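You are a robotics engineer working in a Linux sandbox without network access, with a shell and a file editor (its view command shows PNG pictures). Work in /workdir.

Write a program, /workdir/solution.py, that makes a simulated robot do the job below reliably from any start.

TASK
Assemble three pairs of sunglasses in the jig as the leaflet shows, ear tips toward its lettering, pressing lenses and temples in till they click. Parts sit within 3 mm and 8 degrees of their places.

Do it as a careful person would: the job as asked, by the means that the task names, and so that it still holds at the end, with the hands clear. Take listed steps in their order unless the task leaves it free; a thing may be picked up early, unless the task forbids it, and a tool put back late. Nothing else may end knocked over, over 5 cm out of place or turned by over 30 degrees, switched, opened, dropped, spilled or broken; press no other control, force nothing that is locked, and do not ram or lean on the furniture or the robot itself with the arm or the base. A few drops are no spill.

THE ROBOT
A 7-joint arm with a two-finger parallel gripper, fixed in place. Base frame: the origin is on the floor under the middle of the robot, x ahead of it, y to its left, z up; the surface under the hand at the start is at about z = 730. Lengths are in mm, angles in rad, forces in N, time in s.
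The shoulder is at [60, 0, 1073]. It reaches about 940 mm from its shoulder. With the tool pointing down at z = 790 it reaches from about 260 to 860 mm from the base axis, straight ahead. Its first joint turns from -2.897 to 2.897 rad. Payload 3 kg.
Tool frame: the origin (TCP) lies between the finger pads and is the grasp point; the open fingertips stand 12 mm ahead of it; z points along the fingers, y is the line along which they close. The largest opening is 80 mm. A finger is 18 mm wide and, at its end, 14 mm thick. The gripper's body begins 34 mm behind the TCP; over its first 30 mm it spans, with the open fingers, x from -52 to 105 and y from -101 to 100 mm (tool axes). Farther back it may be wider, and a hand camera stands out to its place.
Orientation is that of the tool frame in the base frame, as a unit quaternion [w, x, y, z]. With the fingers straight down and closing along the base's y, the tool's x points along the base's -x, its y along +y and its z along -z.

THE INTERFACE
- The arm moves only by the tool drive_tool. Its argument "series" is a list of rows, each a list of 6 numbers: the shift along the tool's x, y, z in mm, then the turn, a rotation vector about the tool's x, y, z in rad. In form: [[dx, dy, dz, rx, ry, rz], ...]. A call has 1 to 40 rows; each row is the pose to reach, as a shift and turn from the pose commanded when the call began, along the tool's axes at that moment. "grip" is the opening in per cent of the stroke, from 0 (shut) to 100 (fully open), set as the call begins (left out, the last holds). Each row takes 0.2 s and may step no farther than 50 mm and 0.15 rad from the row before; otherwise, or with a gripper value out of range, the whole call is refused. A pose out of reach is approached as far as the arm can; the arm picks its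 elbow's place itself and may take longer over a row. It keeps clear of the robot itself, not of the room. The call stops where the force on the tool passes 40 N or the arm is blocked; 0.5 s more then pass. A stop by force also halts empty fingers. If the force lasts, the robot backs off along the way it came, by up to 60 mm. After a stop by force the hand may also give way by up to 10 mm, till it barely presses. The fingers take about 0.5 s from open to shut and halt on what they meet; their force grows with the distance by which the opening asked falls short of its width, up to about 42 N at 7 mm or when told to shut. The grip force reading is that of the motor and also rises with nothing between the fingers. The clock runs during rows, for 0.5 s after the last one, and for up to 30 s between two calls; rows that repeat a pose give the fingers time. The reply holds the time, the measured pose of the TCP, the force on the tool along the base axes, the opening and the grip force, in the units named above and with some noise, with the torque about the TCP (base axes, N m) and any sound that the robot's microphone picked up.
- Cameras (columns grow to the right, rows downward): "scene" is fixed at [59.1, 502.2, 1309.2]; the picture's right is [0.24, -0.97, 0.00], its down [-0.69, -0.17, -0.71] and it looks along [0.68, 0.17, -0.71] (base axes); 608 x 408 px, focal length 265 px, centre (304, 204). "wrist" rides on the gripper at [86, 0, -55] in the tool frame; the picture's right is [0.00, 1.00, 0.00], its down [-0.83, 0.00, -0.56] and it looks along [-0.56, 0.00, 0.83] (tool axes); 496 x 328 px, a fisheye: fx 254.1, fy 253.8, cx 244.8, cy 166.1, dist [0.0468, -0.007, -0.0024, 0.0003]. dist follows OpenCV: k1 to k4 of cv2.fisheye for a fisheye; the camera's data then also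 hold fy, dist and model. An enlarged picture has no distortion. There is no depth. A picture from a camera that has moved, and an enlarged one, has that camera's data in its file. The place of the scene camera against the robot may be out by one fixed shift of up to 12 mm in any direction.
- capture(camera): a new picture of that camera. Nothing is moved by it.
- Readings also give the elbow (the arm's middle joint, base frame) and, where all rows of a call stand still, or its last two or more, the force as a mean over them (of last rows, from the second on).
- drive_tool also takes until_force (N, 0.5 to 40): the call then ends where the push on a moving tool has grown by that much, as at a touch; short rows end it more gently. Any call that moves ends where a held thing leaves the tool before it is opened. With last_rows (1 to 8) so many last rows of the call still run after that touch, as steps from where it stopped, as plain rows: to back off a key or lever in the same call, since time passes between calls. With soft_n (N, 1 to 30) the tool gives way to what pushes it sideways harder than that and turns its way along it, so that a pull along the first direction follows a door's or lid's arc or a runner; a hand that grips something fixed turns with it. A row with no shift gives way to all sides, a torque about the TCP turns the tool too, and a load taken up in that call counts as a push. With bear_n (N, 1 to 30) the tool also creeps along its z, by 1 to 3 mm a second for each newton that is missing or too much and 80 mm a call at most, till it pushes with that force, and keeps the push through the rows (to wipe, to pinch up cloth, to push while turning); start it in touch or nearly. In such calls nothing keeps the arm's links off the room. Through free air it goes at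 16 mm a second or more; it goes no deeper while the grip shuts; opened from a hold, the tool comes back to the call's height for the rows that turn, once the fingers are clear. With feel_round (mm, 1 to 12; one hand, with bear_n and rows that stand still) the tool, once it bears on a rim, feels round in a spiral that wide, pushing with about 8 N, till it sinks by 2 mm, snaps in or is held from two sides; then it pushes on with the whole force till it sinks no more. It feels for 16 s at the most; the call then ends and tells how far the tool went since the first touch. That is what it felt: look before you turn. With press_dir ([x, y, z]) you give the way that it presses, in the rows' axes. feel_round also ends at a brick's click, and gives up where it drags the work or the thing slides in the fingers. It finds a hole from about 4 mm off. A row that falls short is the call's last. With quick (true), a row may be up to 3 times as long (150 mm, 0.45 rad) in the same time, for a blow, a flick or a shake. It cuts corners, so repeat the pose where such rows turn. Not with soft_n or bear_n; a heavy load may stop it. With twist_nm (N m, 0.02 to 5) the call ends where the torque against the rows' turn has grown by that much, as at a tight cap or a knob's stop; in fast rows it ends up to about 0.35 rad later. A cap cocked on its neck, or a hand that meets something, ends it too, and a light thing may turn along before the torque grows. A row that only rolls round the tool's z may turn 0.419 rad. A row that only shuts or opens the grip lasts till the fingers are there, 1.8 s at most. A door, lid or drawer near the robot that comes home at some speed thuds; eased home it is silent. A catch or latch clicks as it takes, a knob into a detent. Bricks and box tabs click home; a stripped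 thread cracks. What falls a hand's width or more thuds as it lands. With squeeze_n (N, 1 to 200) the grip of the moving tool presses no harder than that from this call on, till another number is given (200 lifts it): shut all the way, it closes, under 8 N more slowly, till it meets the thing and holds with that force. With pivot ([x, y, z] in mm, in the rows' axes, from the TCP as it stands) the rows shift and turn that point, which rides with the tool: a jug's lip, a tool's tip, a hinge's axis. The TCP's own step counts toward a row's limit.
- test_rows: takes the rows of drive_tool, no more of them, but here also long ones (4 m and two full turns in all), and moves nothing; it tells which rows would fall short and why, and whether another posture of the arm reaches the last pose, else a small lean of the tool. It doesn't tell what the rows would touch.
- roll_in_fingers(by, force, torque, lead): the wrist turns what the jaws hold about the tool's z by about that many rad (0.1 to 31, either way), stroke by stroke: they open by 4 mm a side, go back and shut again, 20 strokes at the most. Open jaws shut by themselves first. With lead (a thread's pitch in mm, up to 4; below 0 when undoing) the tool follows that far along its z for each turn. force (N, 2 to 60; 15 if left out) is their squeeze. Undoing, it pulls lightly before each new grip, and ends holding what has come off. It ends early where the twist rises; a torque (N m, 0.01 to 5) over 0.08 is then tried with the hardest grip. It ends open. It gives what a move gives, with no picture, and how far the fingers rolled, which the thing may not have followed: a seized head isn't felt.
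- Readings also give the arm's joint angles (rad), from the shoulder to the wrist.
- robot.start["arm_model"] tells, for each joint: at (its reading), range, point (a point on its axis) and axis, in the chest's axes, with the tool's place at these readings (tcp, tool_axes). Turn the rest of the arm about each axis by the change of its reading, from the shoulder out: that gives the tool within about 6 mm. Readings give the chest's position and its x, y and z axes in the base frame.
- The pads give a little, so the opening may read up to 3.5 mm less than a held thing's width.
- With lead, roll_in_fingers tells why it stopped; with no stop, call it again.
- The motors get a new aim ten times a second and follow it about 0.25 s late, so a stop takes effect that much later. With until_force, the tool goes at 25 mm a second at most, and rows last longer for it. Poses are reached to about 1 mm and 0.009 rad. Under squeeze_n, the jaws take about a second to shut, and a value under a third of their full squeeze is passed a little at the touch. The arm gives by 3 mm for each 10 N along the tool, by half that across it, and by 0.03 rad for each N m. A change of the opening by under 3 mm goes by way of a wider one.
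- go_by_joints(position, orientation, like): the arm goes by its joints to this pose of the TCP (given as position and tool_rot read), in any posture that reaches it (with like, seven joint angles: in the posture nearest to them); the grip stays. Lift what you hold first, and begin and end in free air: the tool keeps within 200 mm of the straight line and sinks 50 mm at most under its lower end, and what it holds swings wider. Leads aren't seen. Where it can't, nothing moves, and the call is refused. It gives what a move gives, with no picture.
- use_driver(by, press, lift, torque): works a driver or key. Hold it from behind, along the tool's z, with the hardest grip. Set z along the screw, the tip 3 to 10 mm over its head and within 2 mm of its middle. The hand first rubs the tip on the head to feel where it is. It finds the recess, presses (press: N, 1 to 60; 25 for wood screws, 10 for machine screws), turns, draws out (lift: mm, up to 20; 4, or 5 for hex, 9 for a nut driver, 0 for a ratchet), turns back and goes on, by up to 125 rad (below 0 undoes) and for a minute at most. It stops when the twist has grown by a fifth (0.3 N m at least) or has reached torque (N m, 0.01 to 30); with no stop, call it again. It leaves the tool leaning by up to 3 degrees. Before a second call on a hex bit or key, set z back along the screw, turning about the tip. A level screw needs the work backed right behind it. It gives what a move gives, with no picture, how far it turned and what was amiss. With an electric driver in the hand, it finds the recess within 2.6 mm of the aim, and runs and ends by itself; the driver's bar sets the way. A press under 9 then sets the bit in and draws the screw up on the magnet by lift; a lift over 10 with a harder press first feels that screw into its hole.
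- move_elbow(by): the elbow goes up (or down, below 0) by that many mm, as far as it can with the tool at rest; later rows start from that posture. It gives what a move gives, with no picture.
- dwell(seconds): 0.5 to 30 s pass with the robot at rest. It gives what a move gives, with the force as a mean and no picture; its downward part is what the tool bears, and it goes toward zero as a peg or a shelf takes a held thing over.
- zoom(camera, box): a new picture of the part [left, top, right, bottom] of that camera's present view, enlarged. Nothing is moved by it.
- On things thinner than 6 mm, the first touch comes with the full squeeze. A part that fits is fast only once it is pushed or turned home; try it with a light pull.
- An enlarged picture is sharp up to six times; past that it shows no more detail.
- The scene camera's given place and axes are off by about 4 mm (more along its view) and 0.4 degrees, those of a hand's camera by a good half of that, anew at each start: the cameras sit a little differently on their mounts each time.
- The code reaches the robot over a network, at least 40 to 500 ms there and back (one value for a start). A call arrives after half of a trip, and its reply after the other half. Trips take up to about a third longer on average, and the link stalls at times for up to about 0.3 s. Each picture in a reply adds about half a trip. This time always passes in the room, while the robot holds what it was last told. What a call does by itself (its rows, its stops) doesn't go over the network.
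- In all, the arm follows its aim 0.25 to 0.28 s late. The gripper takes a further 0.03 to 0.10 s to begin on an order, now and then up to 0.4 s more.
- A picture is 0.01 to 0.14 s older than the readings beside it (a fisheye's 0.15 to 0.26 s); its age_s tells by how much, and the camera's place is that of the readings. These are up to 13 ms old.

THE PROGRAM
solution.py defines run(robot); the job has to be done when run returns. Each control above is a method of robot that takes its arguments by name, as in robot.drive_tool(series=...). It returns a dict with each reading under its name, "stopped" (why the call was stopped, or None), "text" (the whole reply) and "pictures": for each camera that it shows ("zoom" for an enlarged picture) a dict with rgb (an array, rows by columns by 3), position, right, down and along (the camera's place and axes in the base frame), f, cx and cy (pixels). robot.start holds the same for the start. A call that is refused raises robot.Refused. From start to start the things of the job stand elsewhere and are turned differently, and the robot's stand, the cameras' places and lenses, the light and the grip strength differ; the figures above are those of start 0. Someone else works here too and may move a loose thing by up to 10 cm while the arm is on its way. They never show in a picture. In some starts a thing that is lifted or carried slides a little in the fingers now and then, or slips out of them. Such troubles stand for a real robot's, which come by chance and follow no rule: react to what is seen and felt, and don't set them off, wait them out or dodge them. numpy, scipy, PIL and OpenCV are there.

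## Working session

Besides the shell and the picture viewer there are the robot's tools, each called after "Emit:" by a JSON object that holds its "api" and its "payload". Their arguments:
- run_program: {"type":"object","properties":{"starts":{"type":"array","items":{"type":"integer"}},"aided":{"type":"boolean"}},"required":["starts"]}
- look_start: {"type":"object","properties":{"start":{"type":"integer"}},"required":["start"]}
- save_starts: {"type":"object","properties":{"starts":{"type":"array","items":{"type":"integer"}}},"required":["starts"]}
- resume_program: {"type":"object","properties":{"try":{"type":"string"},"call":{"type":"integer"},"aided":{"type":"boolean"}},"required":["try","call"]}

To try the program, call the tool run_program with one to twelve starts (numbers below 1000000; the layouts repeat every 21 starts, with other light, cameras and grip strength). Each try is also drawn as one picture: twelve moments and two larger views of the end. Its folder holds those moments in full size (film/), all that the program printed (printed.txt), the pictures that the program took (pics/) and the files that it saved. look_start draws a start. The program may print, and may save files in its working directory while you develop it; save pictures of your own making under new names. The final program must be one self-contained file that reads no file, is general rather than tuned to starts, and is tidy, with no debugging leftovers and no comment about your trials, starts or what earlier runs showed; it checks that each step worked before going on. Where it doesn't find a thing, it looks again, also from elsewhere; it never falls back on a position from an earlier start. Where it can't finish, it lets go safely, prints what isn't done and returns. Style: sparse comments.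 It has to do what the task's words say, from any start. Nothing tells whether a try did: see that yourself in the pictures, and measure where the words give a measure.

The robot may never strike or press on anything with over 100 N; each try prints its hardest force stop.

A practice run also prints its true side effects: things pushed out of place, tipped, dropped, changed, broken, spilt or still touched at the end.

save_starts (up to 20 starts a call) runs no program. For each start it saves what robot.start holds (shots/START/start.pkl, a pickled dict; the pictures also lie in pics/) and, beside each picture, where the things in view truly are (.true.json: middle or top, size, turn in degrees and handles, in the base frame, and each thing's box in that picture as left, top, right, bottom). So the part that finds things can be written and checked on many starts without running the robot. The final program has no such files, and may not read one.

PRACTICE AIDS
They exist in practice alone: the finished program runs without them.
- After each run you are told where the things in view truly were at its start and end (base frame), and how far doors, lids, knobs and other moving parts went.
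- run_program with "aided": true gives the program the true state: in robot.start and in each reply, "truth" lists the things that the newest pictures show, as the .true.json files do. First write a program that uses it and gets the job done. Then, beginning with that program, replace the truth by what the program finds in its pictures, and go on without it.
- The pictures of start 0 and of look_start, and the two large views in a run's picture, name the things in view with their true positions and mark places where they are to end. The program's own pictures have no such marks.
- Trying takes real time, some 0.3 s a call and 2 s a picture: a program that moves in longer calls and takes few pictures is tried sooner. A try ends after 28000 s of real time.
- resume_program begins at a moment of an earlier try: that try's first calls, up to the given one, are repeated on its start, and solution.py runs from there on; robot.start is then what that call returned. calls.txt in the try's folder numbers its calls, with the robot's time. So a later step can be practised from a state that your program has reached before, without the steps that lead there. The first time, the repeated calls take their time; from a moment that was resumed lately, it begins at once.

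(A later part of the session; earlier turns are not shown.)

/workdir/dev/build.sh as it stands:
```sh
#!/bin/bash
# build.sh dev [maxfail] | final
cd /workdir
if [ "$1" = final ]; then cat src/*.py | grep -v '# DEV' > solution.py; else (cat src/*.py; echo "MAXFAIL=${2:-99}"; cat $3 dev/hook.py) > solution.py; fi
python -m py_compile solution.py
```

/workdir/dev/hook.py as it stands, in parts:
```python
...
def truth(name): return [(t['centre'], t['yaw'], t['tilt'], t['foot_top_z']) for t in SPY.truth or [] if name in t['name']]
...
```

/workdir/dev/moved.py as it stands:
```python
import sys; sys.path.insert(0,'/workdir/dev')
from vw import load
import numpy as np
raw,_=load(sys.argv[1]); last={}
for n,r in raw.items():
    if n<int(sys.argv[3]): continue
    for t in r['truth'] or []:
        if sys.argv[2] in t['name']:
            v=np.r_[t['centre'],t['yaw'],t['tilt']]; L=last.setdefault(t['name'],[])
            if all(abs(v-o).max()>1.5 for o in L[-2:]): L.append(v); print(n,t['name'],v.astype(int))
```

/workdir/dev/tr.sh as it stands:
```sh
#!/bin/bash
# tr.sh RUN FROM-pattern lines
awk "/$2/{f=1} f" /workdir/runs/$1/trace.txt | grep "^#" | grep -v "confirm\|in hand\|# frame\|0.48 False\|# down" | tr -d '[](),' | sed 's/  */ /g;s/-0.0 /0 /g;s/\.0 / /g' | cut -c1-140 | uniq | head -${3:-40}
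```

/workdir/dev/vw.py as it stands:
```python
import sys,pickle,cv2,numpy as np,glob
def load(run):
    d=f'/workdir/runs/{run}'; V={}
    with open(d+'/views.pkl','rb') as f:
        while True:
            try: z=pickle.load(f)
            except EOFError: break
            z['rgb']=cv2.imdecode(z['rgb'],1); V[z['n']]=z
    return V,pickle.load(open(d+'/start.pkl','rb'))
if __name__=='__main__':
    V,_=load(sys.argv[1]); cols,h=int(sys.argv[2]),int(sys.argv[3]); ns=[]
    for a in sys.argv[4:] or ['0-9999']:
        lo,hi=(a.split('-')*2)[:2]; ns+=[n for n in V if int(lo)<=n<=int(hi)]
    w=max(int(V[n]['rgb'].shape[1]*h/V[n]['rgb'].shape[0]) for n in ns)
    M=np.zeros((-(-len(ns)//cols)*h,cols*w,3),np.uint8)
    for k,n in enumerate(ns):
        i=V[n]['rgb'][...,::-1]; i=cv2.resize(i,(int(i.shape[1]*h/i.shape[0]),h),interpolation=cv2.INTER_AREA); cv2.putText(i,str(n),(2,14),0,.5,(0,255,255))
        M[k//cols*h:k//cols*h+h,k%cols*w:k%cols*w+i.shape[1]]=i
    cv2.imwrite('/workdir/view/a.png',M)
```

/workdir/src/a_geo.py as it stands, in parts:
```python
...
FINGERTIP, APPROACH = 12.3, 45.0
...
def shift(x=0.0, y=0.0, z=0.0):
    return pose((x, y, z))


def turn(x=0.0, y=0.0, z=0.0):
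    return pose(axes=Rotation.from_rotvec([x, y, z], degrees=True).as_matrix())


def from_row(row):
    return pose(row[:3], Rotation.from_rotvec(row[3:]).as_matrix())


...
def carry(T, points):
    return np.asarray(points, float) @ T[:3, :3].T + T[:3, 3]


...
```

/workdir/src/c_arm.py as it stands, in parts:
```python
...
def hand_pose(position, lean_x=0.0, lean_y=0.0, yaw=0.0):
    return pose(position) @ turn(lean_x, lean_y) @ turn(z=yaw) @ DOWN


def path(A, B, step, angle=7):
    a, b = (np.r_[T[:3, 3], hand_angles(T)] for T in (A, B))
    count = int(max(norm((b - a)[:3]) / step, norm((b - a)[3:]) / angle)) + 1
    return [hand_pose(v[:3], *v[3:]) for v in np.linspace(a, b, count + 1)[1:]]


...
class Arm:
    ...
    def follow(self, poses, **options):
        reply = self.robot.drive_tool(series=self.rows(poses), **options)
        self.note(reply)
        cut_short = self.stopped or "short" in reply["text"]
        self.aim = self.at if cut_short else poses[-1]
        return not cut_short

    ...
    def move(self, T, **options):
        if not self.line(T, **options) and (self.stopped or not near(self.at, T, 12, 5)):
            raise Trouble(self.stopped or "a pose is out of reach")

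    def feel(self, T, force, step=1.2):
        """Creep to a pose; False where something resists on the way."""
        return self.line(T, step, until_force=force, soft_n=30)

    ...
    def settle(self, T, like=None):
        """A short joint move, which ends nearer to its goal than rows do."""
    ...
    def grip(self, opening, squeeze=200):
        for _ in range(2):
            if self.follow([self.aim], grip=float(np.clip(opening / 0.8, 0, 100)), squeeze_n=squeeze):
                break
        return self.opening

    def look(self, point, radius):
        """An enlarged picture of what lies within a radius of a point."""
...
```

Emit:
{"api": "run_program", "payload": {"starts": [33,35,22,23,34,25,32,54], "aided": true}}

```text
start 33: the program ran to its end; ended at 1476 s after 1040 calls; force stops 0; side effects: none; picture: runs/027_start33/film.png
truly, at the start (base frame, mm): black frame front middle [457.0, 102.0, 736.0], turned -106.0 degrees; red frame front middle [681.0, -68.0, 750.0], turned 160.0 degrees; blue frame front middle [712.0, 149.0, 750.0], turned 105.0 degrees; square sun lens middle [554.0, 267.0, 754.0], turned -90.0 degrees; square sun lens middle [554.0, 27.0, 754.0], turned -90.0 degrees; round sun lens middle [553.0, 347.0, 754.0], turned -90.0 degrees; round sun lens middle [554.0, 107.0, 754.0], turned -90.0 degrees; oval sun lens middle [554.0, 187.0, 754.0], turned -90.0 degrees; oval sun lens middle [554.0, -53.0, 754.0], turned -90.0 degrees; black temple middle [818.0, 91.0, 804.0], turned -87.0 degrees; black temple middle [827.0, -89.0, 804.0], turned -87.0 degrees; red temple middle [811.0, 210.0, 804.0], turned -87.0 degrees; red temple middle [824.0, -29.0, 804.0], turned -87.0 degrees; blue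 temple middle [814.0, 150.0, 804.0], turned -87.0 degrees; blue temple middle [821.0, 31.0, 804.0], turned -87.0 degrees; green bottle middle [580.0, -220.0, 768.0], turned -95.0 degrees
truly, at the end (base frame, mm): red frame front middle [660.0, 126.0, 748.0], turned -90.0 degrees; blue frame front middle [660.0, -55.0, 748.0], turned -90.0 degrees; oval sun lens middle [660.0, -21.0, 746.0], turned -90.0 degrees; oval sun lens middle [660.0, -90.0, 746.0], turned -90.0 degrees; black temple middle [818.0, 91.0, 804.0], turned -87.0 degrees; black temple middle [827.0, -89.0, 804.0], turned -87.0 degrees; red temple middle [824.0, -29.0, 804.0], turned -87.0 degrees; blue temple middle [821.0, 31.0, 804.0], turned -87.0 degrees; purple bottle middle [680.0, -215.0, 768.0], turned -74.0 degrees; green bottle middle [580.0, -220.0, 768.0], turned -95.0 degrees; pink bottle middle [620.0, -280.0, 768.0], turned -81.0 degrees; blue bottle middle [710.0, -280.0, 768.0], turned -102.0 degrees; yellow bottle middle [790.0, -280.0, 768.0], turned -88.0 degrees; temple holder middle [831.0, 61.0, 748.0], turned -87.0 degrees; beech batten middle [755.0, 125.0, 737.0], turned -90.0 degrees; lens board middle [554.0, 147.0, 741.0], turned -90.0 degrees
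red frame front: drop
blue frame front: drop
green lens: drop
green lens: drop
orange lens: drop
orange lens: drop
orange lens: stopped in row 6: the held thing left the tool
left: []
aborted

start 35: the program ran to its end; ended at 995 s after 727 calls; force stops 0; side effects: none; picture: runs/027_start35/film.png
truly, at the start (base frame, mm): black frame front middle [671.0, 108.0, 749.0], turned 171.0 degrees; red frame front middle [769.0, -137.0, 746.0], turned -175.0 degrees; blue frame front middle [675.0, 325.0, 748.0], turned 57.0 degrees; square sun lens middle [543.0, 225.0, 754.0], turned -90.0 degrees; square sun lens middle [543.0, -15.0, 754.0], turned -90.0 degrees; round sun lens middle [544.0, 305.0, 754.0], turned -90.0 degrees; round sun lens middle [543.0, 65.0, 754.0], turned -90.0 degrees; oval sun lens middle [543.0, 145.0, 754.0], turned -90.0 degrees; oval sun lens middle [543.0, -95.0, 754.0], turned -90.0 degrees; black temple middle [806.0, 122.0, 804.0], turned -90.0 degrees; black temple middle [805.0, -58.0, 804.0], turned -90.0 degrees; red temple middle [807.0, 242.0, 804.0], turned -90.0 degrees; red temple middle [805.0, 2.0, 804.0], turned -90.0 degrees; blue temple middle [806.0, 182.0, 804.0], turned -90.0 degrees; blue temple middle [806.0, 62.0, 804.0], turned -90.0 degrees; green bottle middle [580.0, -220.0, 768.0], turned -95.0 degrees
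truly, at the end (base frame, mm): black frame front middle [660.0, 306.0, 748.0], turned -90.0 degrees; red frame front middle [660.0, 125.0, 748.0], turned -90.0 degrees; blue frame front middle [660.0, -55.0, 748.0], turned -90.0 degrees; square sun lens middle [660.0, 271.0, 746.0], turned -90.0 degrees; round sun lens middle [660.0, 160.0, 746.0], turned -89.0 degrees; round sun lens middle [660.0, 91.0, 746.0], turned -89.0 degrees; oval sun lens middle [660.0, -21.0, 746.0], turned -90.0 degrees; oval sun lens middle [660.0, -90.0, 746.0], turned -90.0 degrees; black temple middle [805.0, -58.0, 804.0], turned -90.0 degrees; purple bottle middle [680.0, -215.0, 768.0], turned -74.0 degrees; green bottle middle [580.0, -220.0, 768.0], turned -95.0 degrees; pink bottle middle [620.0, -280.0, 768.0], turned -81.0 degrees; blue bottle middle [710.0, -280.0, 768.0], turned -102.0 degrees; yellow bottle middle [790.0, -280.0, 768.0], turned -88.0 degrees; lens board middle [543.0, 105.0, 741.0], turned -90.0 degrees; beech batten middle [755.0, 125.0, 737.0], turned -90.0 degrees
blue frame front: drop
black frame front: drop
grey lens: drop
left: []
aborted

start 22: the program ran to its end; ended at 1458 s after 1008 calls; force stops 0; side effects: none; picture: runs/027_start22/film.png
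truly, at the start (base frame, mm): black frame front middle [453.0, 182.0, 736.0], turned -75.0 degrees; red frame front middle [696.0, -95.0, 750.0], turned 58.0 degrees; blue frame front middle [721.0, 310.0, 750.0], turned -63.0 degrees; square sun lens middle [556.0, 335.0, 754.0], turned -94.0 degrees; square sun lens middle [540.0, 96.0, 754.0], turned -94.0 degrees; round sun lens middle [562.0, 415.0, 754.0], turned -94.0 degrees; round sun lens middle [545.0, 176.0, 754.0], turned -94.0 degrees; oval sun lens middle [551.0, 255.0, 754.0], turned -94.0 degrees; oval sun lens middle [534.0, 16.0, 754.0], turned -94.0 degrees; black temple middle [822.0, 173.0, 804.0], turned -89.0 degrees; black temple middle [825.0, -7.0, 804.0], turned -89.0 degrees; red temple middle [819.0, 293.0, 804.0], turned -89.0 degrees; red temple middle [824.0, 53.0, 804.0], turned -89.0 degrees; blue temple middle [821.0, 233.0, 804.0], turned -89.0 degrees; blue temple middle [823.0, 113.0, 804.0], turned -89.0 degrees; green bottle middle [580.0, -220.0, 768.0], turned -95.0 degrees
truly, at the end (base frame, mm): black frame front middle [660.0, 305.0, 748.0], turned -90.0 degrees; red frame front middle [660.0, 125.0, 748.0], turned -90.0 degrees; blue frame front middle [661.0, -55.0, 748.0], turned -90.0 degrees; square sun lens middle [660.0, 340.0, 746.0], turned -90.0 degrees; square sun lens middle [660.0, 271.0, 746.0], turned -90.0 degrees; round sun lens middle [660.0, 159.0, 746.0], turned -160.0 degrees; round sun lens middle [660.0, 90.0, 746.0], turned -87.0 degrees; oval sun lens middle [661.0, -21.0, 746.0], turned -90.0 degrees; oval sun lens middle [661.0, -90.0, 746.0], turned -90.0 degrees; black temple middle [822.0, 173.0, 804.0], turned -89.0 degrees;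 black temple middle [825.0, -7.0, 804.0], turned -89.0 degrees; red temple middle [819.0, 293.0, 804.0], turned -89.0 degrees; red temple middle [824.0, 53.0, 804.0], turned -89.0 degrees; blue temple middle [821.0, 233.0, 804.0], turned -89.0 degrees; blue temple middle [823.0, 113.0, 804.0], turned -89.0 degrees; purple bottle middle [680.0, -215.0, 768.0], turned -74.0 degrees
red frame front: drop
blue frame front: drop
black frame front: drop
green lens: drop
green lens: drop
grey lens: drop
grey lens: drop
orange lens: drop
left: []
aborted

start 23: the program ran to its end; ended at 1082 s after 827 calls; force stops 0; side effects: none; picture: runs/027_start23/film.png
truly, at the start (base frame, mm): black frame front middle [715.0, 279.0, 750.0], turned 138.0 degrees; red frame front middle [729.0, 67.0, 750.0], turned 104.0 degrees; blue frame front middle [675.0, 473.0, 750.0], turned -26.0 degrees; square sun lens middle [516.0, 423.0, 754.0], turned -87.0 degrees; square sun lens middle [528.0, 184.0, 754.0], turned -87.0 degrees; round sun lens middle [512.0, 503.0, 754.0], turned -87.0 degrees; round sun lens middle [524.0, 264.0, 754.0], turned -87.0 degrees; oval sun lens middle [520.0, 344.0, 754.0], turned -87.0 degrees; oval sun lens middle [533.0, 104.0, 754.0], turned -87.0 degrees; black temple middle [823.0, 305.0, 804.0], turned -90.0 degrees; black temple middle [823.0, 125.0, 804.0], turned -90.0 degrees; red temple middle [823.0, 425.0, 804.0], turned -90.0 degrees; red temple middle [823.0, 185.0, 804.0], turned -90.0 degrees; blue temple middle [823.0, 365.0, 804.0], turned -90.0 degrees; blue temple middle [823.0, 245.0, 804.0], turned -90.0 degrees; forked post middle [312.0, 742.0, 804.0], turned -90.0 degrees
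truly, at the end (base frame, mm): black frame front middle [660.0, 456.0, 748.0], turned -90.0 degrees; red frame front middle [660.0, 275.0, 748.0], turned -90.0 degrees; blue frame front middle [660.0, 95.0, 748.0], turned -90.0 degrees; round sun lens middle [660.0, 310.0, 746.0], turned -26.0 degrees; oval sun lens middle [660.0, 130.0, 746.0], turned -90.0 degrees; oval sun lens middle [660.0, 61.0, 746.0], turned -90.0 degrees; purple bottle middle [680.0, -65.0, 768.0], turned -74.0 degrees; green bottle middle [580.0, -70.0, 768.0], turned -95.0 degrees; pink bottle middle [620.0, -130.0, 768.0], turned -81.0 degrees; blue bottle middle [710.0, -130.0, 768.0], turned -102.0 degrees; yellow bottle middle [790.0, -130.0, 768.0], turned -88.0 degrees; beech batten middle [747.0, 299.0, 737.0], turned -90.0 degrees; temple holder middle [835.0, 275.0, 748.0], turned -90.0 degrees; lens board middle [522.0, 304.0, 741.0], turned -87.0 degrees; green cap middle [570.0, -220.0, 742.0], turned 90.0 degrees; pink pump middle [805.0, -220.0, 779.0], turned -90.0 degrees
blue frame front: drop
red frame front: it is not where it was
green lens: drop
grey lens: drop
orange lens: drop
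orange lens: drop
left: []
aborted

start 34: the program ran to its end; ended at 1522 s after 938 calls; force stops 0; side effects: none; picture: runs/027_start34/film.png
truly, at the start (base frame, mm): black frame front middle [755.0, 125.0, 750.0], turned -90.0 degrees; red frame front middle [707.0, -65.0, 750.0], turned 162.0 degrees; blue frame front middle [677.0, 297.0, 750.0], turned 7.0 degrees; square sun lens middle [541.0, 276.0, 754.0], turned -92.0 degrees; square sun lens middle [533.0, 36.0, 754.0], turned -92.0 degrees; round sun lens middle [544.0, 356.0, 754.0], turned -92.0 degrees; round sun lens middle [536.0, 116.0, 754.0], turned -92.0 degrees; oval sun lens middle [538.0, 196.0, 754.0], turned -92.0 degrees; oval sun lens middle [530.0, -44.0, 754.0], turned -92.0 degrees; black temple middle [819.0, 149.0, 804.0], turned -89.0 degrees; black temple middle [822.0, -31.0, 804.0], turned -89.0 degrees; red temple middle [817.0, 269.0, 804.0], turned -89.0 degrees; red temple middle [821.0, 29.0, 804.0], turned -89.0 degrees; blue temple middle [818.0, 209.0, 804.0], turned -89.0 degrees; blue temple middle [820.0, 89.0, 804.0], turned -89.0 degrees; green bottle middle [580.0, -220.0, 768.0], turned -95.0 degrees
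truly, at the end (base frame, mm): black frame front middle [660.0, 305.0, 748.0], turned -90.0 degrees; red frame front middle [660.0, 126.0, 748.0], turned -90.0 degrees; blue frame front middle [661.0, -55.0, 748.0], turned -90.0 degrees; square sun lens middle [660.0, 339.0, 746.0], turned -90.0 degrees; square sun lens middle [660.0, 270.0, 746.0], turned -90.0 degrees; round sun lens middle [660.0, 160.0, 746.0], turned -93.0 degrees; round sun lens middle [660.0, 91.0, 746.0], turned 5.0 degrees; oval sun lens middle [661.0, -20.0, 746.0], turned -90.0 degrees; oval sun lens middle [661.0, -89.0, 746.0], turned -90.0 degrees; black temple middle [819.0, 149.0, 804.0], turned -89.0 degrees; black temple middle [822.0, -31.0, 804.0], turned -89.0 degrees; red temple middle [817.0, 269.0, 804.0], turned -89.0 degrees; red temple middle [821.0, 29.0, 804.0], turned -89.0 degrees; blue temple middle [818.0, 209.0, 804.0], turned -89.0 degrees; blue temple middle [820.0, 89.0, 804.0], turned -89.0 degrees; purple bottle middle [680.0, -215.0, 768.0], turned -74.0 degrees
blue frame front: drop
black frame front: drop
green lens: drop
grey lens: drop
orange lens: drop
orange lens: drop
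left: []
aborted

start 25: the program ran to its end; ended at 3681 s after 2033 calls; force stops 0; side effects: none; picture: runs/027_start25/film.png
truly, at the start (base frame, mm): black frame front middle [440.0, 355.0, 736.0], turned 115.0 degrees; red frame front middle [753.0, -50.0, 750.0], turned 179.0 degrees; blue frame front middle [728.0, 238.0, 750.0], turned 113.0 degrees; square sun lens middle [571.0, 331.0, 754.0], turned -91.0 degrees; square sun lens middle [567.0, 91.0, 754.0], turned -91.0 degrees; round sun lens middle [572.0, 411.0, 754.0], turned -91.0 degrees; round sun lens middle [569.0, 171.0, 754.0], turned -91.0 degrees; oval sun lens middle [570.0, 251.0, 754.0], turned -91.0 degrees; oval sun lens middle [566.0, 11.0, 754.0], turned -91.0 degrees; black temple middle [823.0, 255.0, 804.0], turned -90.0 degrees; black temple middle [823.0, 75.0, 804.0], turned -90.0 degrees; red temple middle [823.0, 375.0, 804.0], turned -90.0 degrees; red temple middle [823.0, 135.0, 804.0], turned -90.0 degrees; blue temple middle [823.0, 195.0, 804.0], turned -90.0 degrees; green bottle middle [580.0, -120.0, 768.0], turned -95.0 degrees; pink bottle middle [620.0, -180.0, 768.0], turned -81.0 degrees
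truly, at the end (base frame, mm): black frame front middle [660.0, 405.0, 748.0], turned -90.0 degrees; red frame front middle [660.0, 225.0, 748.0], turned -90.0 degrees; blue frame front middle [660.0, 45.0, 748.0], turned -90.0 degrees; square sun lens middle [657.0, 440.0, 747.0], turned -94.0 degrees; square sun lens middle [660.0, 371.0, 746.0], turned -90.0 degrees; round sun lens middle [660.0, 259.0, 746.0], turned -93.0 degrees; round sun lens middle [660.0, 190.0, 746.0], turned 3.0 degrees; oval sun lens middle [660.0, 80.0, 746.0], turned -90.0 degrees; oval sun lens middle [660.0, 11.0, 746.0], turned -90.0 degrees; purple bottle middle [680.0, -115.0, 768.0], turned -74.0 degrees; green bottle middle [580.0, -120.0, 768.0], turned -95.0 degrees; pink bottle middle [620.0, -180.0, 768.0], turned -81.0 degrees; blue bottle middle [710.0, -180.0, 768.0], turned -102.0 degrees; beech batten middle [742.0, 192.0, 737.0], turned -89.0 degrees; lens board middle [569.0, 211.0, 741.0], turned -91.0 degrees; yellow bottle middle [790.0, -180.0, 768.0], turned -88.0 degrees
blue frame front: drop
red frame front: drop
green lens: drop
green lens: the fingers met something
green lens: the fingers met something
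green lens: the fingers met something
green lens: the fingers met something
green lens: the fingers met something
green lens: the fingers shut on nothing
grey lens: it slipped out of the fingers
grey lens: drop
orange lens: drop
left: []
aborted

start 32: the program ran to its end; ended at 1089 s after 840 calls; force stops 0; side effects: none; picture: runs/027_start32/film.png
truly, at the start (base frame, mm): black frame front middle [644.0, 376.0, 748.0], turned 109.0 degrees; red frame front middle [760.0, -74.0, 749.0], turned 103.0 degrees; blue frame front middle [752.0, 307.0, 750.0], turned 93.0 degrees; square sun lens middle [529.0, 313.0, 754.0], turned -87.0 degrees; square sun lens middle [540.0, 74.0, 754.0], turned -87.0 degrees; round sun lens middle [525.0, 393.0, 754.0], turned -87.0 degrees; round sun lens middle [536.0, 154.0, 754.0], turned -87.0 degrees; oval sun lens middle [533.0, 234.0, 754.0], turned -87.0 degrees; oval sun lens middle [544.0, -6.0, 754.0], turned -87.0 degrees; black temple middle [828.0, 212.0, 804.0], turned -90.0 degrees; black temple middle [830.0, 32.0, 804.0], turned -90.0 degrees; red temple middle [827.0, 332.0, 804.0], turned -90.0 degrees; red temple middle [829.0, 92.0, 804.0], turned -90.0 degrees; blue temple middle [828.0, 272.0, 804.0], turned -90.0 degrees; blue temple middle [829.0, 152.0, 804.0], turned -90.0 degrees; green bottle middle [580.0, -170.0, 768.0], turned -95.0 degrees
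truly, at the end (base frame, mm): black frame front middle [660.0, 356.0, 748.0], turned -90.0 degrees; red frame front middle [660.0, 175.0, 748.0], turned -90.0 degrees; blue frame front middle [660.0, -5.0, 748.0], turned -90.0 degrees; square sun lens middle [660.0, 390.0, 746.0], turned -90.0 degrees; square sun lens middle [660.0, 321.0, 746.0], turned -90.0 degrees; round sun lens middle [660.0, 209.0, 746.0], turned -87.0 degrees; round sun lens middle [660.0, 140.0, 746.0], turned -86.0 degrees; oval sun lens middle [660.0, 30.0, 746.0], turned -90.0 degrees; oval sun lens middle [661.0, -39.0, 746.0], turned -90.0 degrees; black temple middle [828.0, 212.0, 804.0], turned -90.0 degrees; black temple middle [830.0, 32.0, 804.0], turned -90.0 degrees; red temple middle [827.0, 332.0, 804.0], turned -90.0 degrees; red temple middle [829.0, 92.0, 804.0], turned -90.0 degrees; blue temple middle [828.0, 272.0, 804.0], turned -90.0 degrees; blue temple middle [829.0, 152.0, 804.0], turned -90.0 degrees; purple bottle middle [680.0, -165.0, 768.0], turned -74.0 degrees
blue frame front: drop
black frame front: drop
green lens: drop
green lens: drop
orange lens: drop
left: []
aborted

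start 54: the program ran to its end; ended at 1664 s after 1225 calls; force stops 0; side effects: none; picture: runs/027_start54/film.png
truly, at the start (base frame, mm): black frame front middle [457.0, 102.0, 736.0], turned -106.0 degrees; red frame front middle [681.0, -68.0, 750.0], turned 160.0 degrees; blue frame front middle [712.0, 149.0, 750.0], turned 105.0 degrees; square sun lens middle [554.0, 267.0, 754.0], turned -90.0 degrees; square sun lens middle [554.0, 27.0, 754.0], turned -90.0 degrees; round sun lens middle [553.0, 347.0, 754.0], turned -90.0 degrees; round sun lens middle [554.0, 107.0, 754.0], turned -90.0 degrees; oval sun lens middle [554.0, 187.0, 754.0], turned -90.0 degrees; oval sun lens middle [554.0, -53.0, 754.0], turned -90.0 degrees; black temple middle [818.0, 91.0, 804.0], turned -87.0 degrees; black temple middle [827.0, -89.0, 804.0], turned -87.0 degrees; red temple middle [811.0, 210.0, 804.0], turned -87.0 degrees; red temple middle [824.0, -29.0, 804.0], turned -87.0 degrees; blue temple middle [814.0, 150.0, 804.0], turned -87.0 degrees; blue temple middle [821.0, 31.0, 804.0], turned -87.0 degrees; green bottle middle [580.0, -220.0, 768.0], turned -95.0 degrees
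truly, at the end (base frame, mm): black frame front middle [660.0, 306.0, 748.0], turned -90.0 degrees; red frame front middle [660.0, 125.0, 748.0], turned -90.0 degrees; blue frame front middle [660.0, -54.0, 748.0], turned -90.0 degrees; square sun lens middle [660.0, 340.0, 746.0], turned -90.0 degrees; square sun lens middle [660.0, 271.0, 746.0], turned -90.0 degrees; round sun lens middle [660.0, 159.0, 746.0], turned -177.0 degrees; round sun lens middle [660.0, 90.0, 746.0], turned 3.0 degrees; oval sun lens middle [660.0, -20.0, 746.0], turned -90.0 degrees; oval sun lens middle [653.0, -94.0, 748.0], turned -125.0 degrees; black temple middle [818.0, 91.0, 804.0], turned -87.0 degrees; black temple middle [827.0, -89.0, 804.0], turned -87.0 degrees; red temple middle [811.0, 210.0, 804.0], turned -87.0 degrees; red temple middle [824.0, -29.0, 804.0], turned -87.0 degrees; blue temple middle [814.0, 150.0, 804.0], turned -87.0 degrees; blue temple middle [821.0, 31.0, 804.0], turned -87.0 degrees; green bottle middle [580.0, -220.0, 768.0], turned -95.0 degrees
black frame front: drop
red frame front: drop
blue frame front: drop
green lens: drop
grey lens: drop
grey lens: drop
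orange lens: drop
orange lens: the fingers shut on nothing
orange lens: no way to grasp it
orange lens: no way to grasp it
left: ['orange lens']
aborted
```

```bash
cd /workdir; dev/tr.sh 027_start25 "INJECT green" 400 | grep -v "search.*temple\|search [gb]r[e]y\|search orange" | head -60; python dev/moved.py 027_start25 "square" 300
```

```text
# INJECT green lens 592.7 167.8 791.8 -90.41 -0.08 -179.43
# TROUBLE green lens drop
# search green lens 0.85 595.79 162.18 742.92 87.16 -0.61 41.86
# plan green lens 3.66 0 0 14.3 90 0 180 2. 42. -2. 423.12 225.2 729.98 90.04 0 0 False
# locate 0.99 -0.23 0.96 -0.06 -0.62 -0.01 0.47
# TROUBLE green lens the fingers met something
# plan green lens 3.19 0 0 13.2 90 0 180 3. 42. -2. 423.12 225.2 729.98 90.04 0 0 False
# locate 0.99 -0.19 0.92 -0.04 -0.66 0.09 0.39
# TROUBLE green lens the fingers met something
# plan green lens 5.35 0 0 14.3 90 0 180 2. 42. -2. 423.12 225.2 729.98 90.04 0 0 False
# locate 0.99 -0.28 0.98 -0.06 -0.62 -0.01 0.49
# TROUBLE green lens the fingers met something
# plan green lens 4.78 0 0 13.2 90 0 180 2. 42. -2. 423.12 225.2 729.98 90.04 0 0 False
# locate 0.99 -0.2 0.69 -0.05 -0.67 0.02 0.42
# TROUBLE green lens the fingers met something
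# plan green lens 8.24 0 0 14.3 90 0 180 2. 42. -3. 423.12 225.2 729.98 90.04 0 0 False
# locate 0.99 -0.39 0.81 -0.06 -0.04 0 0.58
# TROUBLE green lens the fingers met something
# plan green lens 6.75 0 0 14.3 90 0 180 2. 42. -2. 423.12 225.2 729.98 90.04 0 0 False
# locate 0.99 -0.12 1.12 -0.06 -0.56 0.02 0.47
# TROUBLE green lens the fingers shut on nothing
# search green lens 0.88 595.88 182.89 743.12 -91.24 -5.39 -40.47
# plan green lens 1.95 0 0 13.2 -90 0 180 -3. 41. -2. 423.12 225.2 729.98 -89.96 0 0 False
# locate 0.98 0.24 -0.55 -0.05 1 0.03 -0.32
# locate 1 -0.62 0.44 -0.01 -0.03 0 0.08
# plan green lens 0.07 0 0 13.2 0 0 180 0. -0. 91. 660.11 370.16 743.98 -89.9 0 0 True
# locate 1 0.47 0.4 -0.01 0.02 0.1 -0.05
# laid 0.93 -0.56 0.18 0.35 0.11 1.4 -0.46
# pressed -0.52 -0.33 -0.52 0 0.16 0 1
# plan grey lens 0.45 0 0 13.2 180 0 180 6. -5. 91. 659.03 259.65 743.98 90.05 0 0 True
# locate 0.42 -0.9 -1.57 0 0.5 0.17 -0.04
# TROUBLE grey lens it slipped out of the fingers
# plan grey lens 0.04 0 0 13.2 180 0 180 0. -1. 91. 659.03 259.65 743.98 90.05 0 0 True
# locate 0.94 -0.5 0.08 -0.04 0.48 0.4 0.42
# INJECT grey lens 572.4 410.6 790.7 -88.38 0.16 -179.67
# TROUBLE grey lens drop
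# plan grey lens 0.04 0 0 13.2 180 0 180 0. -1. 90. 659.03 259.65 743.98 90.05 0 0 True
# locate 0.97 -0.34 0.12 -0.03 0.22 0.22 0.48
# laid 0.95 -0.63 0.19 1.72 -0.39 -1 -0.94
# pressed 0.69 -0.75 -0.42 0 -0.08 -0.08 1
# plan grey lens 1.43 0 0 14.3 90 0 180 -7. 33. -0. 659.45 190.72 743.98 179.9 0 0 True
# locate 0.94 -0.17 0.81 -0.03 -0.04 0.05 0.27
# laid 0.95 -0.18 1.42 1.52 -0.84 1.03 -0.94
# pressed 0.65 -0.49 -0.62 0 0 0.16 1
# plan orange lens 0.05 0 0 13.2 180 0 180 -0. -1. 89. 659.93 79.62 743.98 89.96 0 0 True
# locate 0.98 0.04 0.22 0.01 0.54 -0.37 0.03
# INJECT orange lens 569.5 250.6 790.5 -90.81 0.41 -179.27
# TROUBLE orange lens drop
# plan orange lens 0.05 0 0 13.2 180 0 180 -0. -1. 89. 659.93 79.62 743.98 89.96 0 0 True
# locate 0.99 -0.24 0.42 0 0.56 -0.26 0.05
# laid 0.92 0.46 0.07 0.98 0.44 -0.23 -0.37
# pressed 0.06 -0.4 -0.52 0 -0.24 -0.08 1
# plan orange lens 0.02 0 0 13.2 0 0 180 -0. -0. -91. 659.9 10.16 743.98 89.92 0 0 True
# locate 0.99 -0.6 0.47 0.03 0.11 0.2 0.01
# laid 0.97 -0.43 0.98 0.82 -0.9 0.33 -0.85
# pressed -0.4 1 -0.33 0 0 -0.16 1
# cpu 918.470512727 wall 3701.8607847690582
300 square sun lens [571 331 754 -91   0]
300 square sun lens [567  91 754 -91   0]
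359 square sun lens [571 331 779 -91   1]
364 square sun lens [661 440 760 -90   0]
364 square sun lens [567  91 754 -91   0]
381 square sun lens [660 439 747 -90   0]
397 square sun lens [568  91 779 -91   1]
407 square sun lens [597 162 745 -93  43]
410 square sun lens [660 439 746 -90   0]
1248 square sun lens [597 183 745 -90  41]
1396 square sun lens [597 183 771 -91  42]
1407 square sun lens [660 439 746 -90   0]
1407 square sun lens [424 226 732 -89   0]
1419 square sun lens [423 225 758 -89   0]
1424 square sun lens [660 439 746 -90   0]
1424 square sun lens [661 370 760 -90   0]
1432 square sun lens [660 371 747 -90   0]
1442 square sun lens [660 440 746 -90   0]
1455 square sun lens [657 440 747 -94   8]
1455 square sun lens [660 371 746 -90   0]
```

```bash
cd /workdir && dev/tr.sh 027_start54 "INJECT orange" 400 | grep -v "search.*temple" | head -50; python dev/moved.py 027_start54 "oval" 800
```

```text
# INJECT orange lens 633.8 -79.6 790.5 90.4 0.08 -179.92
# TROUBLE orange lens drop
# search orange lens 0.77 656.18 -90.6 744.49 -108.58 -10.95 -9.64
# search orange lens 0.78 656.03 -90.61 744.73 70.75 11.15 9.44
# search orange lens 0.78 656.06 -90.6 744.69 70.95 11.09 9.49
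# plan orange lens 6.94 3.68 -2.13 16.64 150 20 180 6. -3. 40. 423.8 -113.97 729.99 90.02 0 0 False
# locate 0.63 -1.61 0.38 0.01 -3.48 -0.6 -0.11
# TROUBLE orange lens the fingers shut on nothing
# search orange lens 0.67 658.85 -89.87 740.25 -89.04 2.94 -16.29
# TROUBLE orange lens no way to grasp it
# search orange lens 0.57 658.85 -89.96 739.89 -89.43 3.26 -15.41
# TROUBLE orange lens no way to grasp it
# cpu 489.9487479 wall 2063.8042380809784
814 oval sun lens [554 187 754 -90   0]
814 oval sun lens [554 -53 754 -90   0]
830 oval sun lens [554 186 778 -90   0]
835 oval sun lens [660 -20 760 -90   0]
835 oval sun lens [554 -53 754 -90   0]
843 oval sun lens [659 -20 747 -90   0]
860 oval sun lens [554 -53 779 -90   0]
870 oval sun lens [ 656  -91  748 -110    9]
873 oval sun lens [660 -20 746 -90   0]
953 oval sun lens [ 653  -94  748 -125   10]
```

```bash
cd /workdir && grep "search grey\|confirm grey\|confirm green lens True\|TROUBLE" runs/027_start25/trace.txt | tr -d '[](),' | cut -c1-90 | uniq | awk 'NR<=14 || NR>=42' | head -75; sed -n '/^1443 /,/^1453 /p' runs/027_start25/trace.txt | cut -c1-190; python dev/moved.py 027_start25 "round" 300 | head
```

```text
# search grey lens 0.48 False
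# search grey lens 0.79 568.66 171.35 751.92 91.62 0.17 -1.0
# search grey lens 0.48 False
# search grey lens 0.73 572.11 411.27 752.67 89.77 0.09 -1.33
# TROUBLE blue frame front drop
# confirm grey lens False 0.74 0.13 0.17 -0.14 0.05 -0.16 -0.01
# confirm grey lens False 0.73 -0.73 0.97 -0.34 0.22 0.17 0.53
# TROUBLE red frame front drop
# confirm grey lens False 0.74 0.14 -0.15 -0.11 0.02 -0.11 -0.15
# confirm grey lens False 0.78 0.13 -0.03 0.1 0.29 -0.33 -0.69
# TROUBLE green lens drop
# confirm green lens True 0.63 0.5 -0.63 0.24 0.77 -0.14 1.83
# confirm grey lens False 0.75 -0.09 0.12 0.14 0.1 0.13 -0.05
# confirm grey lens False 0.13 -0.22 1.18 -1.15 0.17 -0.54 0.12
# search grey lens 0.48 False
# confirm green lens True 0.66 0.61 -0.69 -0.05 -0.22 0.36 2.73
# confirm grey lens False 0.82 -0.07 0.1 -0.3 0.13 -0.32 0.01
# search grey lens 0.48 False
# search grey lens 0.48 658.5 433.24 745.19 92.23 -6.35 -5.8
# TROUBLE green lens the fingers met something
# confirm green lens True 0.66 0.71 -0.72 0.05 0.25 -0.5 2.29
# confirm grey lens False 0.74 0.05 0.21 0.46 -0.05 0.4 -0.05
# confirm grey lens False 0.43 0.15 -0.21 0.09 -0.23 -0.21 -1.21
# search grey lens 0.48 False
# search grey lens 0.48 589.95 166.06 746.87 89.93 -1.23 30.25
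# TROUBLE green lens the fingers met something
# confirm green lens True 0.64 0.66 -0.72 0.11 0.16 -0.2 2.02
# confirm grey lens False 0.74 0.01 -0.12 -0.23 -0.01 0.07 -0.15
# confirm grey lens False 0.48 -0.08 0.23 0.2 -0.06 -0.71 0.99
# search grey lens 0.48 False
# confirm green lens True 0.65 0.63 -1.25 0.31 -0.01 0.34 -0.65
# confirm grey lens False 0.83 -0.1 -0.15 -0.3 0.11 -0.36 0.02
# search grey lens 0.48 False
# search grey lens 0.5 590.59 165.26 744.66 91.39 -1.85 31.67
# TROUBLE green lens the fingers shut on nothing
# confirm green lens True 0.62 0.52 -0.49 0.07 0.88 -0.74 2.68
# confirm grey lens False 0.75 0.14 0.14 0.48 0.06 0.19 -0.02
# confirm grey lens False 0.29 1.49 -1.86 1.05 -0.05 1.21 2.69
# search grey lens 0.48 False
# confirm green lens True 0.62 0.66 -0.52 0.16 0.18 0.26 2.65
# confirm grey lens False 0.83 -0.03 -0.01 -0.43 0.16 -0.13 0.41
# search grey lens 0.48 False
# search grey lens 0.49 658.29 433.14 745.46 91.5 -6.22 -5.43
# TROUBLE grey lens it slipped out of the fingers
# confirm green lens True 0.63 -0.82 1.14 -0.01 0.09 -0.35 -2.75
# confirm green lens True 0.61 1.63 3.76 1.28 -1.97 -0.37 6.81
# confirm grey lens False 0.74 -0.0 -0.2 0.07 -0.03 0.02 -0.28
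# search grey lens 0.48 False
# search grey lens 0.81 592.09 183.31 742.45 92.15 6.37 32.5
# confirm green lens True 0.62 -0.84 0.87 0.02 -0.52 -0.51 -3.0
# confirm green lens True 0.56 1.93 3.23 1.03 -3.14 -0.98 7.05
# confirm grey lens False 0.84 -0.18 0.34 0.06 -0.04 -0.06 0.22
# confirm grey lens False 0.8 -0.12 0.33 -0.2 -0.17 0.1 0.5
# TROUBLE grey lens drop
# confirm green lens True 0.66 -1.01 1.0 -0.32 -0.3 -0.5 -4.05
# confirm green lens True 0.62 1.91 3.89 1.38 -1.39 -0.4 7.08
# confirm grey lens False 0.79 0.15 -0.23 0.05 0.12 -0.2 -0.41
# search grey lens 0.48 False
# search grey lens 0.75 572.73 408.85 752.55 90.87 -0.38 -0.91
# search grey lens 0.76 573.24 409.23 751.61 90.36 -0.57 -1.44
# confirm green lens True 0.68 -0.9 0.79 -0.23 -0.35 -0.18 -4.26
# confirm green lens True 0.53 2.1 2.95 1.19 -3.34 -1.19 5.74
# confirm grey lens False 0.84 -0.54 0.45 0.52 0.02 0.24 0.5
# confirm grey lens False 0.8 -0.21 -0.04 -0.09 -0.26 0.19 0.38
# TROUBLE orange lens drop
# confirm green lens True 0.62 -1.05 1.03 -0.07 -0.36 -0.66 -2.91
# confirm green lens True 0.6 1.58 3.88 1.62 -1.52 -0.33 7.19
# confirm grey lens True 0.86 0.36 0.23 0.41 -0.25 0.4 3.23
# confirm grey lens True 0.86 0.9 -0.04 0.88 -0.18 -3.58 0.09
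# confirm green lens True 0.65 -0.95 0.79 -0.01 -0.47 -0.12 -4.09
# confirm green lens True 0.51 2.1 2.68 1.17 -3.11 -1.2 5.29
# confirm grey lens True 0.89 0.44 0.46 0.8 0.08 -0.12 3.45
# confirm grey lens True 0.9 1.17 -0.15 1.16 -0.27 -3.59 0.06
1443 go_by [657.4, 429.4, 772.4]  -> [657.4, 429.5, 773.0] F [-0.6, 0.8, -0.4] w 57.9 0.0 t 2674.7 el 1189 j 0.4 -0.3 
1444 drive [-0.0, -0.0, 14.0, 9] {'until_force': 4, 'soft_n': 30} -> [658.7, 431.1, 759.3] F [-1.4, 0.2, 0.5] w 57.9 0.2 t 2677.8 el 1184 j 0.4 -0.3 ['stopped in row 9: the force on the tool
1445 drive [-0.1, -0.1, -0.7, 1] {'soft_n': 30} -> [658.8, 431.0, 759.3] F [0.5, 0.2, 0.1] w 57.9 0.0 t 2679.0 el 1184 j 0.4 -0.3 
1446 drive [0.0, 0.0, 0.0, 1] {'grip': 0.0, 'squeeze_n': 18} -> [650.2, 433.1, 760.9] F [-22.5, -2.7, 7.8] w 18.9 16.7 t 2684.9 el 1185 j 0.4 -0.3 ['heard: pop']
1447 drive [-2.7, -2.4, -24.7, 4] {'soft_n': 30} -> [656.5, 433.4, 790.5] F [-6.6, -0.6, 8.5] w 1.0 6.4 t 2686.7 el 1201 j 0.4 -0.3 
1448 dwell 0 {'seconds': 0.5} -> [659.3, 431.1, 784.7] F [-0.1, -1.0, 0.3] w 0.0 28.8 t 2688.2 el 1195 j 0.4 -0.3 
# TROUBLE grey lens it slipped out of the fingers
1449 drive [0.0, 0.0, 0.0, 1] {'grip': 0.0, 'squeeze_n': 18} -> [659.3, 431.1, 784.7] F [0.1, -0.7, 0.4] w 0.0 28.9 t 2689.3 el 1195 j 0.4 -0.3 
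1450 drive [-29.9, -26.0, -272.1, 7]  -> [659.6, 430.8, 1060.0] F [-0.6, 0.3, 0.2] w 0.0 28.9 t 2691.8 el 1301 j 0.4 -0.2 
1451 drive [75.3, 325.5, -39.4, 13]  -> [333.6, 346.4, 1059.6] F [0.8, 0.0, -1.1] w 0.0 29.3 t 2695.4 el 1397 j 0.4 0.2 
1452 drive [0.0, 0.0, 0.0, 1] {'grip': 100.0, 'squeeze_n': 200} -> [333.9, 346.4, 1059.6] F [0.7, -0.1, -0.6] w 80.1 0.0 t 2697.0 el 1395 j 0.4 0.2 
1453 go_by [333.4, 345.3, 1060.0]  -> [333.4, 345.2, 1059.7] F [0.7, -0.2, 0.1] w 80.1 0.0 t 2699.8 el 1393 j 1.5 -0.2 
300 round sun lens [572 411 754 -91   0]
300 round sun lens [568 170 754 -91   0]
407 round sun lens [589 166 747 -90  43]
410 round sun lens [572 411 754 -91   0]
1248 round sun lens [589 182 746 -89  41]
1396 round sun lens [593 183 744 -85  34]
1407 round sun lens [572 411 754 -91   0]
1599 round sun lens [572 411 780 -91   0]
1599 round sun lens [593 183 744 -85  34]
1608 round sun lens [573 408 754 -91   0]
```

```bash
cd /workdir; cat dev/x_flip.py; grep -B3 -A3 "TROUBLE orange lens drop" runs/027_start54/trace.txt | cut -c1-150; grep "# mount" runs/027_start54/trace.txt; python - <<'E'
import glob,re,collections
D=collections.defaultdict(list)
for f in glob.glob('/workdir/runs/02[0-7]_*/trace.txt'):
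    L=[l for l in open(f) if l.startswith('#')]
    for i,l in enumerate(L[:-2]):
        if l.startswith('# plan') and L[i+1].startswith('# locate'):
            kind=l.split()[3]; ok='in hand' in L[i+2]
            D[kind,ok].append(float(L[i+1].split()[2]))
for k,v in sorted(D.items()): print(k,len(v),sorted(v)[:14])
E
```

```text
_init = Job.__init__
def init(self, robot):
    robot.start=robot.capture(camera='wrist')|{k:v for k,v in robot.dwell(seconds=0.5).items() if k!='pictures'}
    _init(self, robot); self.scene.frames['red'].home=shift(606,225,750)
Job.__init__ = init
_next=Job.next_part
def nxt(self):
    p=_next(self)
    if not isinstance(p,Frame): raise _Abort
    return p
Job.next_part=nxt
_rel=Job.release
def rel(self,*a):
    if a and 50<tilt_of(a[0])<120:
        self.arm.look(self.arm.at[:3,3],100); log(truth('frame'))
    _rel(self,*a)
Job.release=rel
# INJECT orange lens ([633.8, -79.6, 790.5], [90.4, 0.08, -179.92])
862 drive [-9.2, 26.3, 4.7, 2] {'grip': 52.1} -> [660.2, -89.4, 786.4] F [-0.5, 0.6, -0.2] w 41.4 0.1 t 1143.6 el 1276 j 0.1 0.3 
863 drive [0.0, 0.0, 0.0, 1] {'grip': 0.0, 'squeeze_n': 200} -> [660.1, -89.4, 786.2] F [-0.3, -0.4, -0.3] w 0.2 21.3 t 1144.6 el 1276 j 0.1 0.3 
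# TROUBLE orange lens drop
864 drive [0.0, 0.0, 0.0, 1] {'grip': 0.0, 'squeeze_n': 18} -> [660.1, -89.4, 786.3] F [-0.6, 0.1, 0.9] w 0.2 21.1 t 1145.5 el 1276 j 0.1 0.3 
865 drive [-0.1, 0.7, -274.3, 7]  -> [659.0, -89.0, 1060.6] F [0.2, 0.3, -0.6] w 0.2 21.6 t 1147.7 el 1371 j 0.2 0.1 
866 drive [435.6, -324.4, -1.0, 20]  -> [333.2, 344.5, 1060.0] F [0.0, 0.7, 0.7] w 0.2 21.2 t 1152.3 el 1397 j 0.9 0.0 
# mount [0.4271, -1.4598, -1.6864, 0.0011, 0.004, 0.0015] jig ([653.7, 126.12, 741.99], [-89.98, 0.0, -0.0])
('frame', False) 12 [0.02, 0.03, 0.26, 0.29, 0.3, 0.71, 0.79, 0.9, 0.91, 0.91, 0.94, 0.97]
('frame', True) 240 [0.41, 0.44, 0.45, 0.45, 0.45, 0.47, 0.48, 0.5, 0.52, 0.53, 0.54, 0.66, 0.67, 0.67]
('lens', False) 35 [0.22, 0.38, 0.42, 0.47, 0.48, 0.63, 0.65, 0.66, 0.68, 0.71, 0.74, 0.78, 0.87, 0.89]
('lens', True) 364 [0.57, 0.6, 0.6, 0.63, 0.68, 0.68, 0.69, 0.69, 0.69, 0.71, 0.72, 0.73, 0.74, 0.75]
('temple', False) 15 [0.36, 0.45, 0.45, 0.94, 0.94, 0.95, 0.96, 0.96, 0.97, 0.97, 0.98, 0.98, 0.99, 0.99]
('temple', True) 209 [0.49, 0.5, 0.67, 0.74, 0.77, 0.83, 0.84, 0.85, 0.85, 0.85, 0.85, 0.86, 0.88, 0.88]
```

```bash
cd /workdir && cat > dev/x_steer.py <<'E'

def run(robot):
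    robot.start=robot.capture(camera='wrist')|{k:v for k,v in robot.dwell(seconds=0.5).items() if k!='pictures'}
    arm=Arm(robot); arm.mount.error=from_row(np.array([0.4271, -1.4598, -1.6864, 0.0011, 0.004, 0.0015]))
    seat=shift(660,-88.7,744)@turn(z=-90)
    def state():
        arm.look(seat[:3,3],42)
        t=min(truth('oval'),key=lambda t:norm(np.array(t[0])-seat[:3,3])); print(t); return t
    arm.grip(60)
    for yaw in (-90,0,170,90):
        arm.move(hand_pose(carry(seat,(0,0,55)),yaw=yaw)); t=state()
    for k in range(3):
        c,yaw=np.array(t[0]),(t[1]+180)%180-90
        arm.grip(6)
        arm.settle(hand_pose(c+[0,0,2+FINGERTIP+8],yaw=90+yaw))
        arm.feel(shift(z=-14)@arm.aim,2.5,0.8)
        goal=hand_pose((*seat[:2,3],arm.aim[2,3]),yaw=90)
        arm.follow(path(arm.aim,goal,0.7,2.5),bear_n=3)
        arm.aim=arm.at
        arm.move(shift(z=30)@arm.aim,step=8,soft_n=30); arm.grip(60)
        t=state()
        if arm.clicks: print('click'); break
E
dev/build.sh dev 40 dev/x_steer.py
```

```text
(no output)
```

Emit:
{"api": "resume_program", "payload": {"try": "027_start54", "call": 864, "aided": true}}

```text
start 54: the program ran to its end; ended at 1189 s after 32 calls; force stops 0; side effects: none; picture: runs/028_start54/film.png
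truly, at the start (base frame, mm): black frame front middle [457.0, 102.0, 736.0], turned -106.0 degrees; red frame front middle [681.0, -68.0, 750.0], turned 160.0 degrees; blue frame front middle [712.0, 149.0, 750.0], turned 105.0 degrees; square sun lens middle [554.0, 267.0, 754.0], turned -90.0 degrees; square sun lens middle [554.0, 27.0, 754.0], turned -90.0 degrees; round sun lens middle [553.0, 347.0, 754.0], turned -90.0 degrees; round sun lens middle [554.0, 107.0, 754.0], turned -90.0 degrees; oval sun lens middle [554.0, 187.0, 754.0], turned -90.0 degrees; oval sun lens middle [554.0, -53.0, 754.0], turned -90.0 degrees; black temple middle [818.0, 91.0, 804.0], turned -87.0 degrees; black temple middle [827.0, -89.0, 804.0], turned -87.0 degrees; red temple middle [811.0, 210.0, 804.0], turned -87.0 degrees; red temple middle [824.0, -29.0, 804.0], turned -87.0 degrees; blue temple middle [814.0, 150.0, 804.0], turned -87.0 degrees; blue temple middle [821.0, 31.0, 804.0], turned -87.0 degrees; green bottle middle [580.0, -220.0, 768.0], turned -95.0 degrees
truly, at the end (base frame, mm): black frame front middle [660.0, 306.0, 748.0], turned -90.0 degrees; red frame front middle [660.0, 125.0, 748.0], turned -90.0 degrees; blue frame front middle [660.0, -54.0, 748.0], turned -90.0 degrees; square sun lens middle [660.0, 340.0, 746.0], turned -90.0 degrees; square sun lens middle [660.0, 271.0, 746.0], turned -90.0 degrees; round sun lens middle [660.0, 159.0, 746.0], turned -177.0 degrees; round sun lens middle [660.0, 90.0, 746.0], turned 3.0 degrees; oval sun lens middle [660.0, -20.0, 746.0], turned -90.0 degrees; oval sun lens middle [660.0, -89.0, 746.0], turned -90.0 degrees; black temple middle [818.0, 91.0, 804.0], turned -87.0 degrees;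 black temple middle [827.0, -89.0, 804.0], turned -87.0 degrees; red temple middle [824.0, -29.0, 804.0], turned -87.0 degrees; blue temple middle [814.0, 150.0, 804.0], turned -87.0 degrees; blue temple middle [821.0, 31.0, 804.0], turned -87.0 degrees; purple bottle middle [680.0, -215.0, 768.0], turned -74.0 degrees; green bottle middle [580.0, -220.0, 768.0], turned -95.0 degrees
([656.0, -91.0, 748.0], -110.0, 9, [741.0, 754.0])
([656.0, -91.0, 748.0], -110.0, 9, [741.0, 754.0])
([656.0, -91.0, 748.0], -110.0, 9, [741.0, 754.0])
([656.0, -91.0, 748.0], -110.0, 9, [741.0, 754.0])
([661.0, -89.0, 747.0], -90.0, 0, [745.0, 750.0])
([660.0, -89.0, 746.0], -90.0, 0, [744.0, 748.0])
click
```

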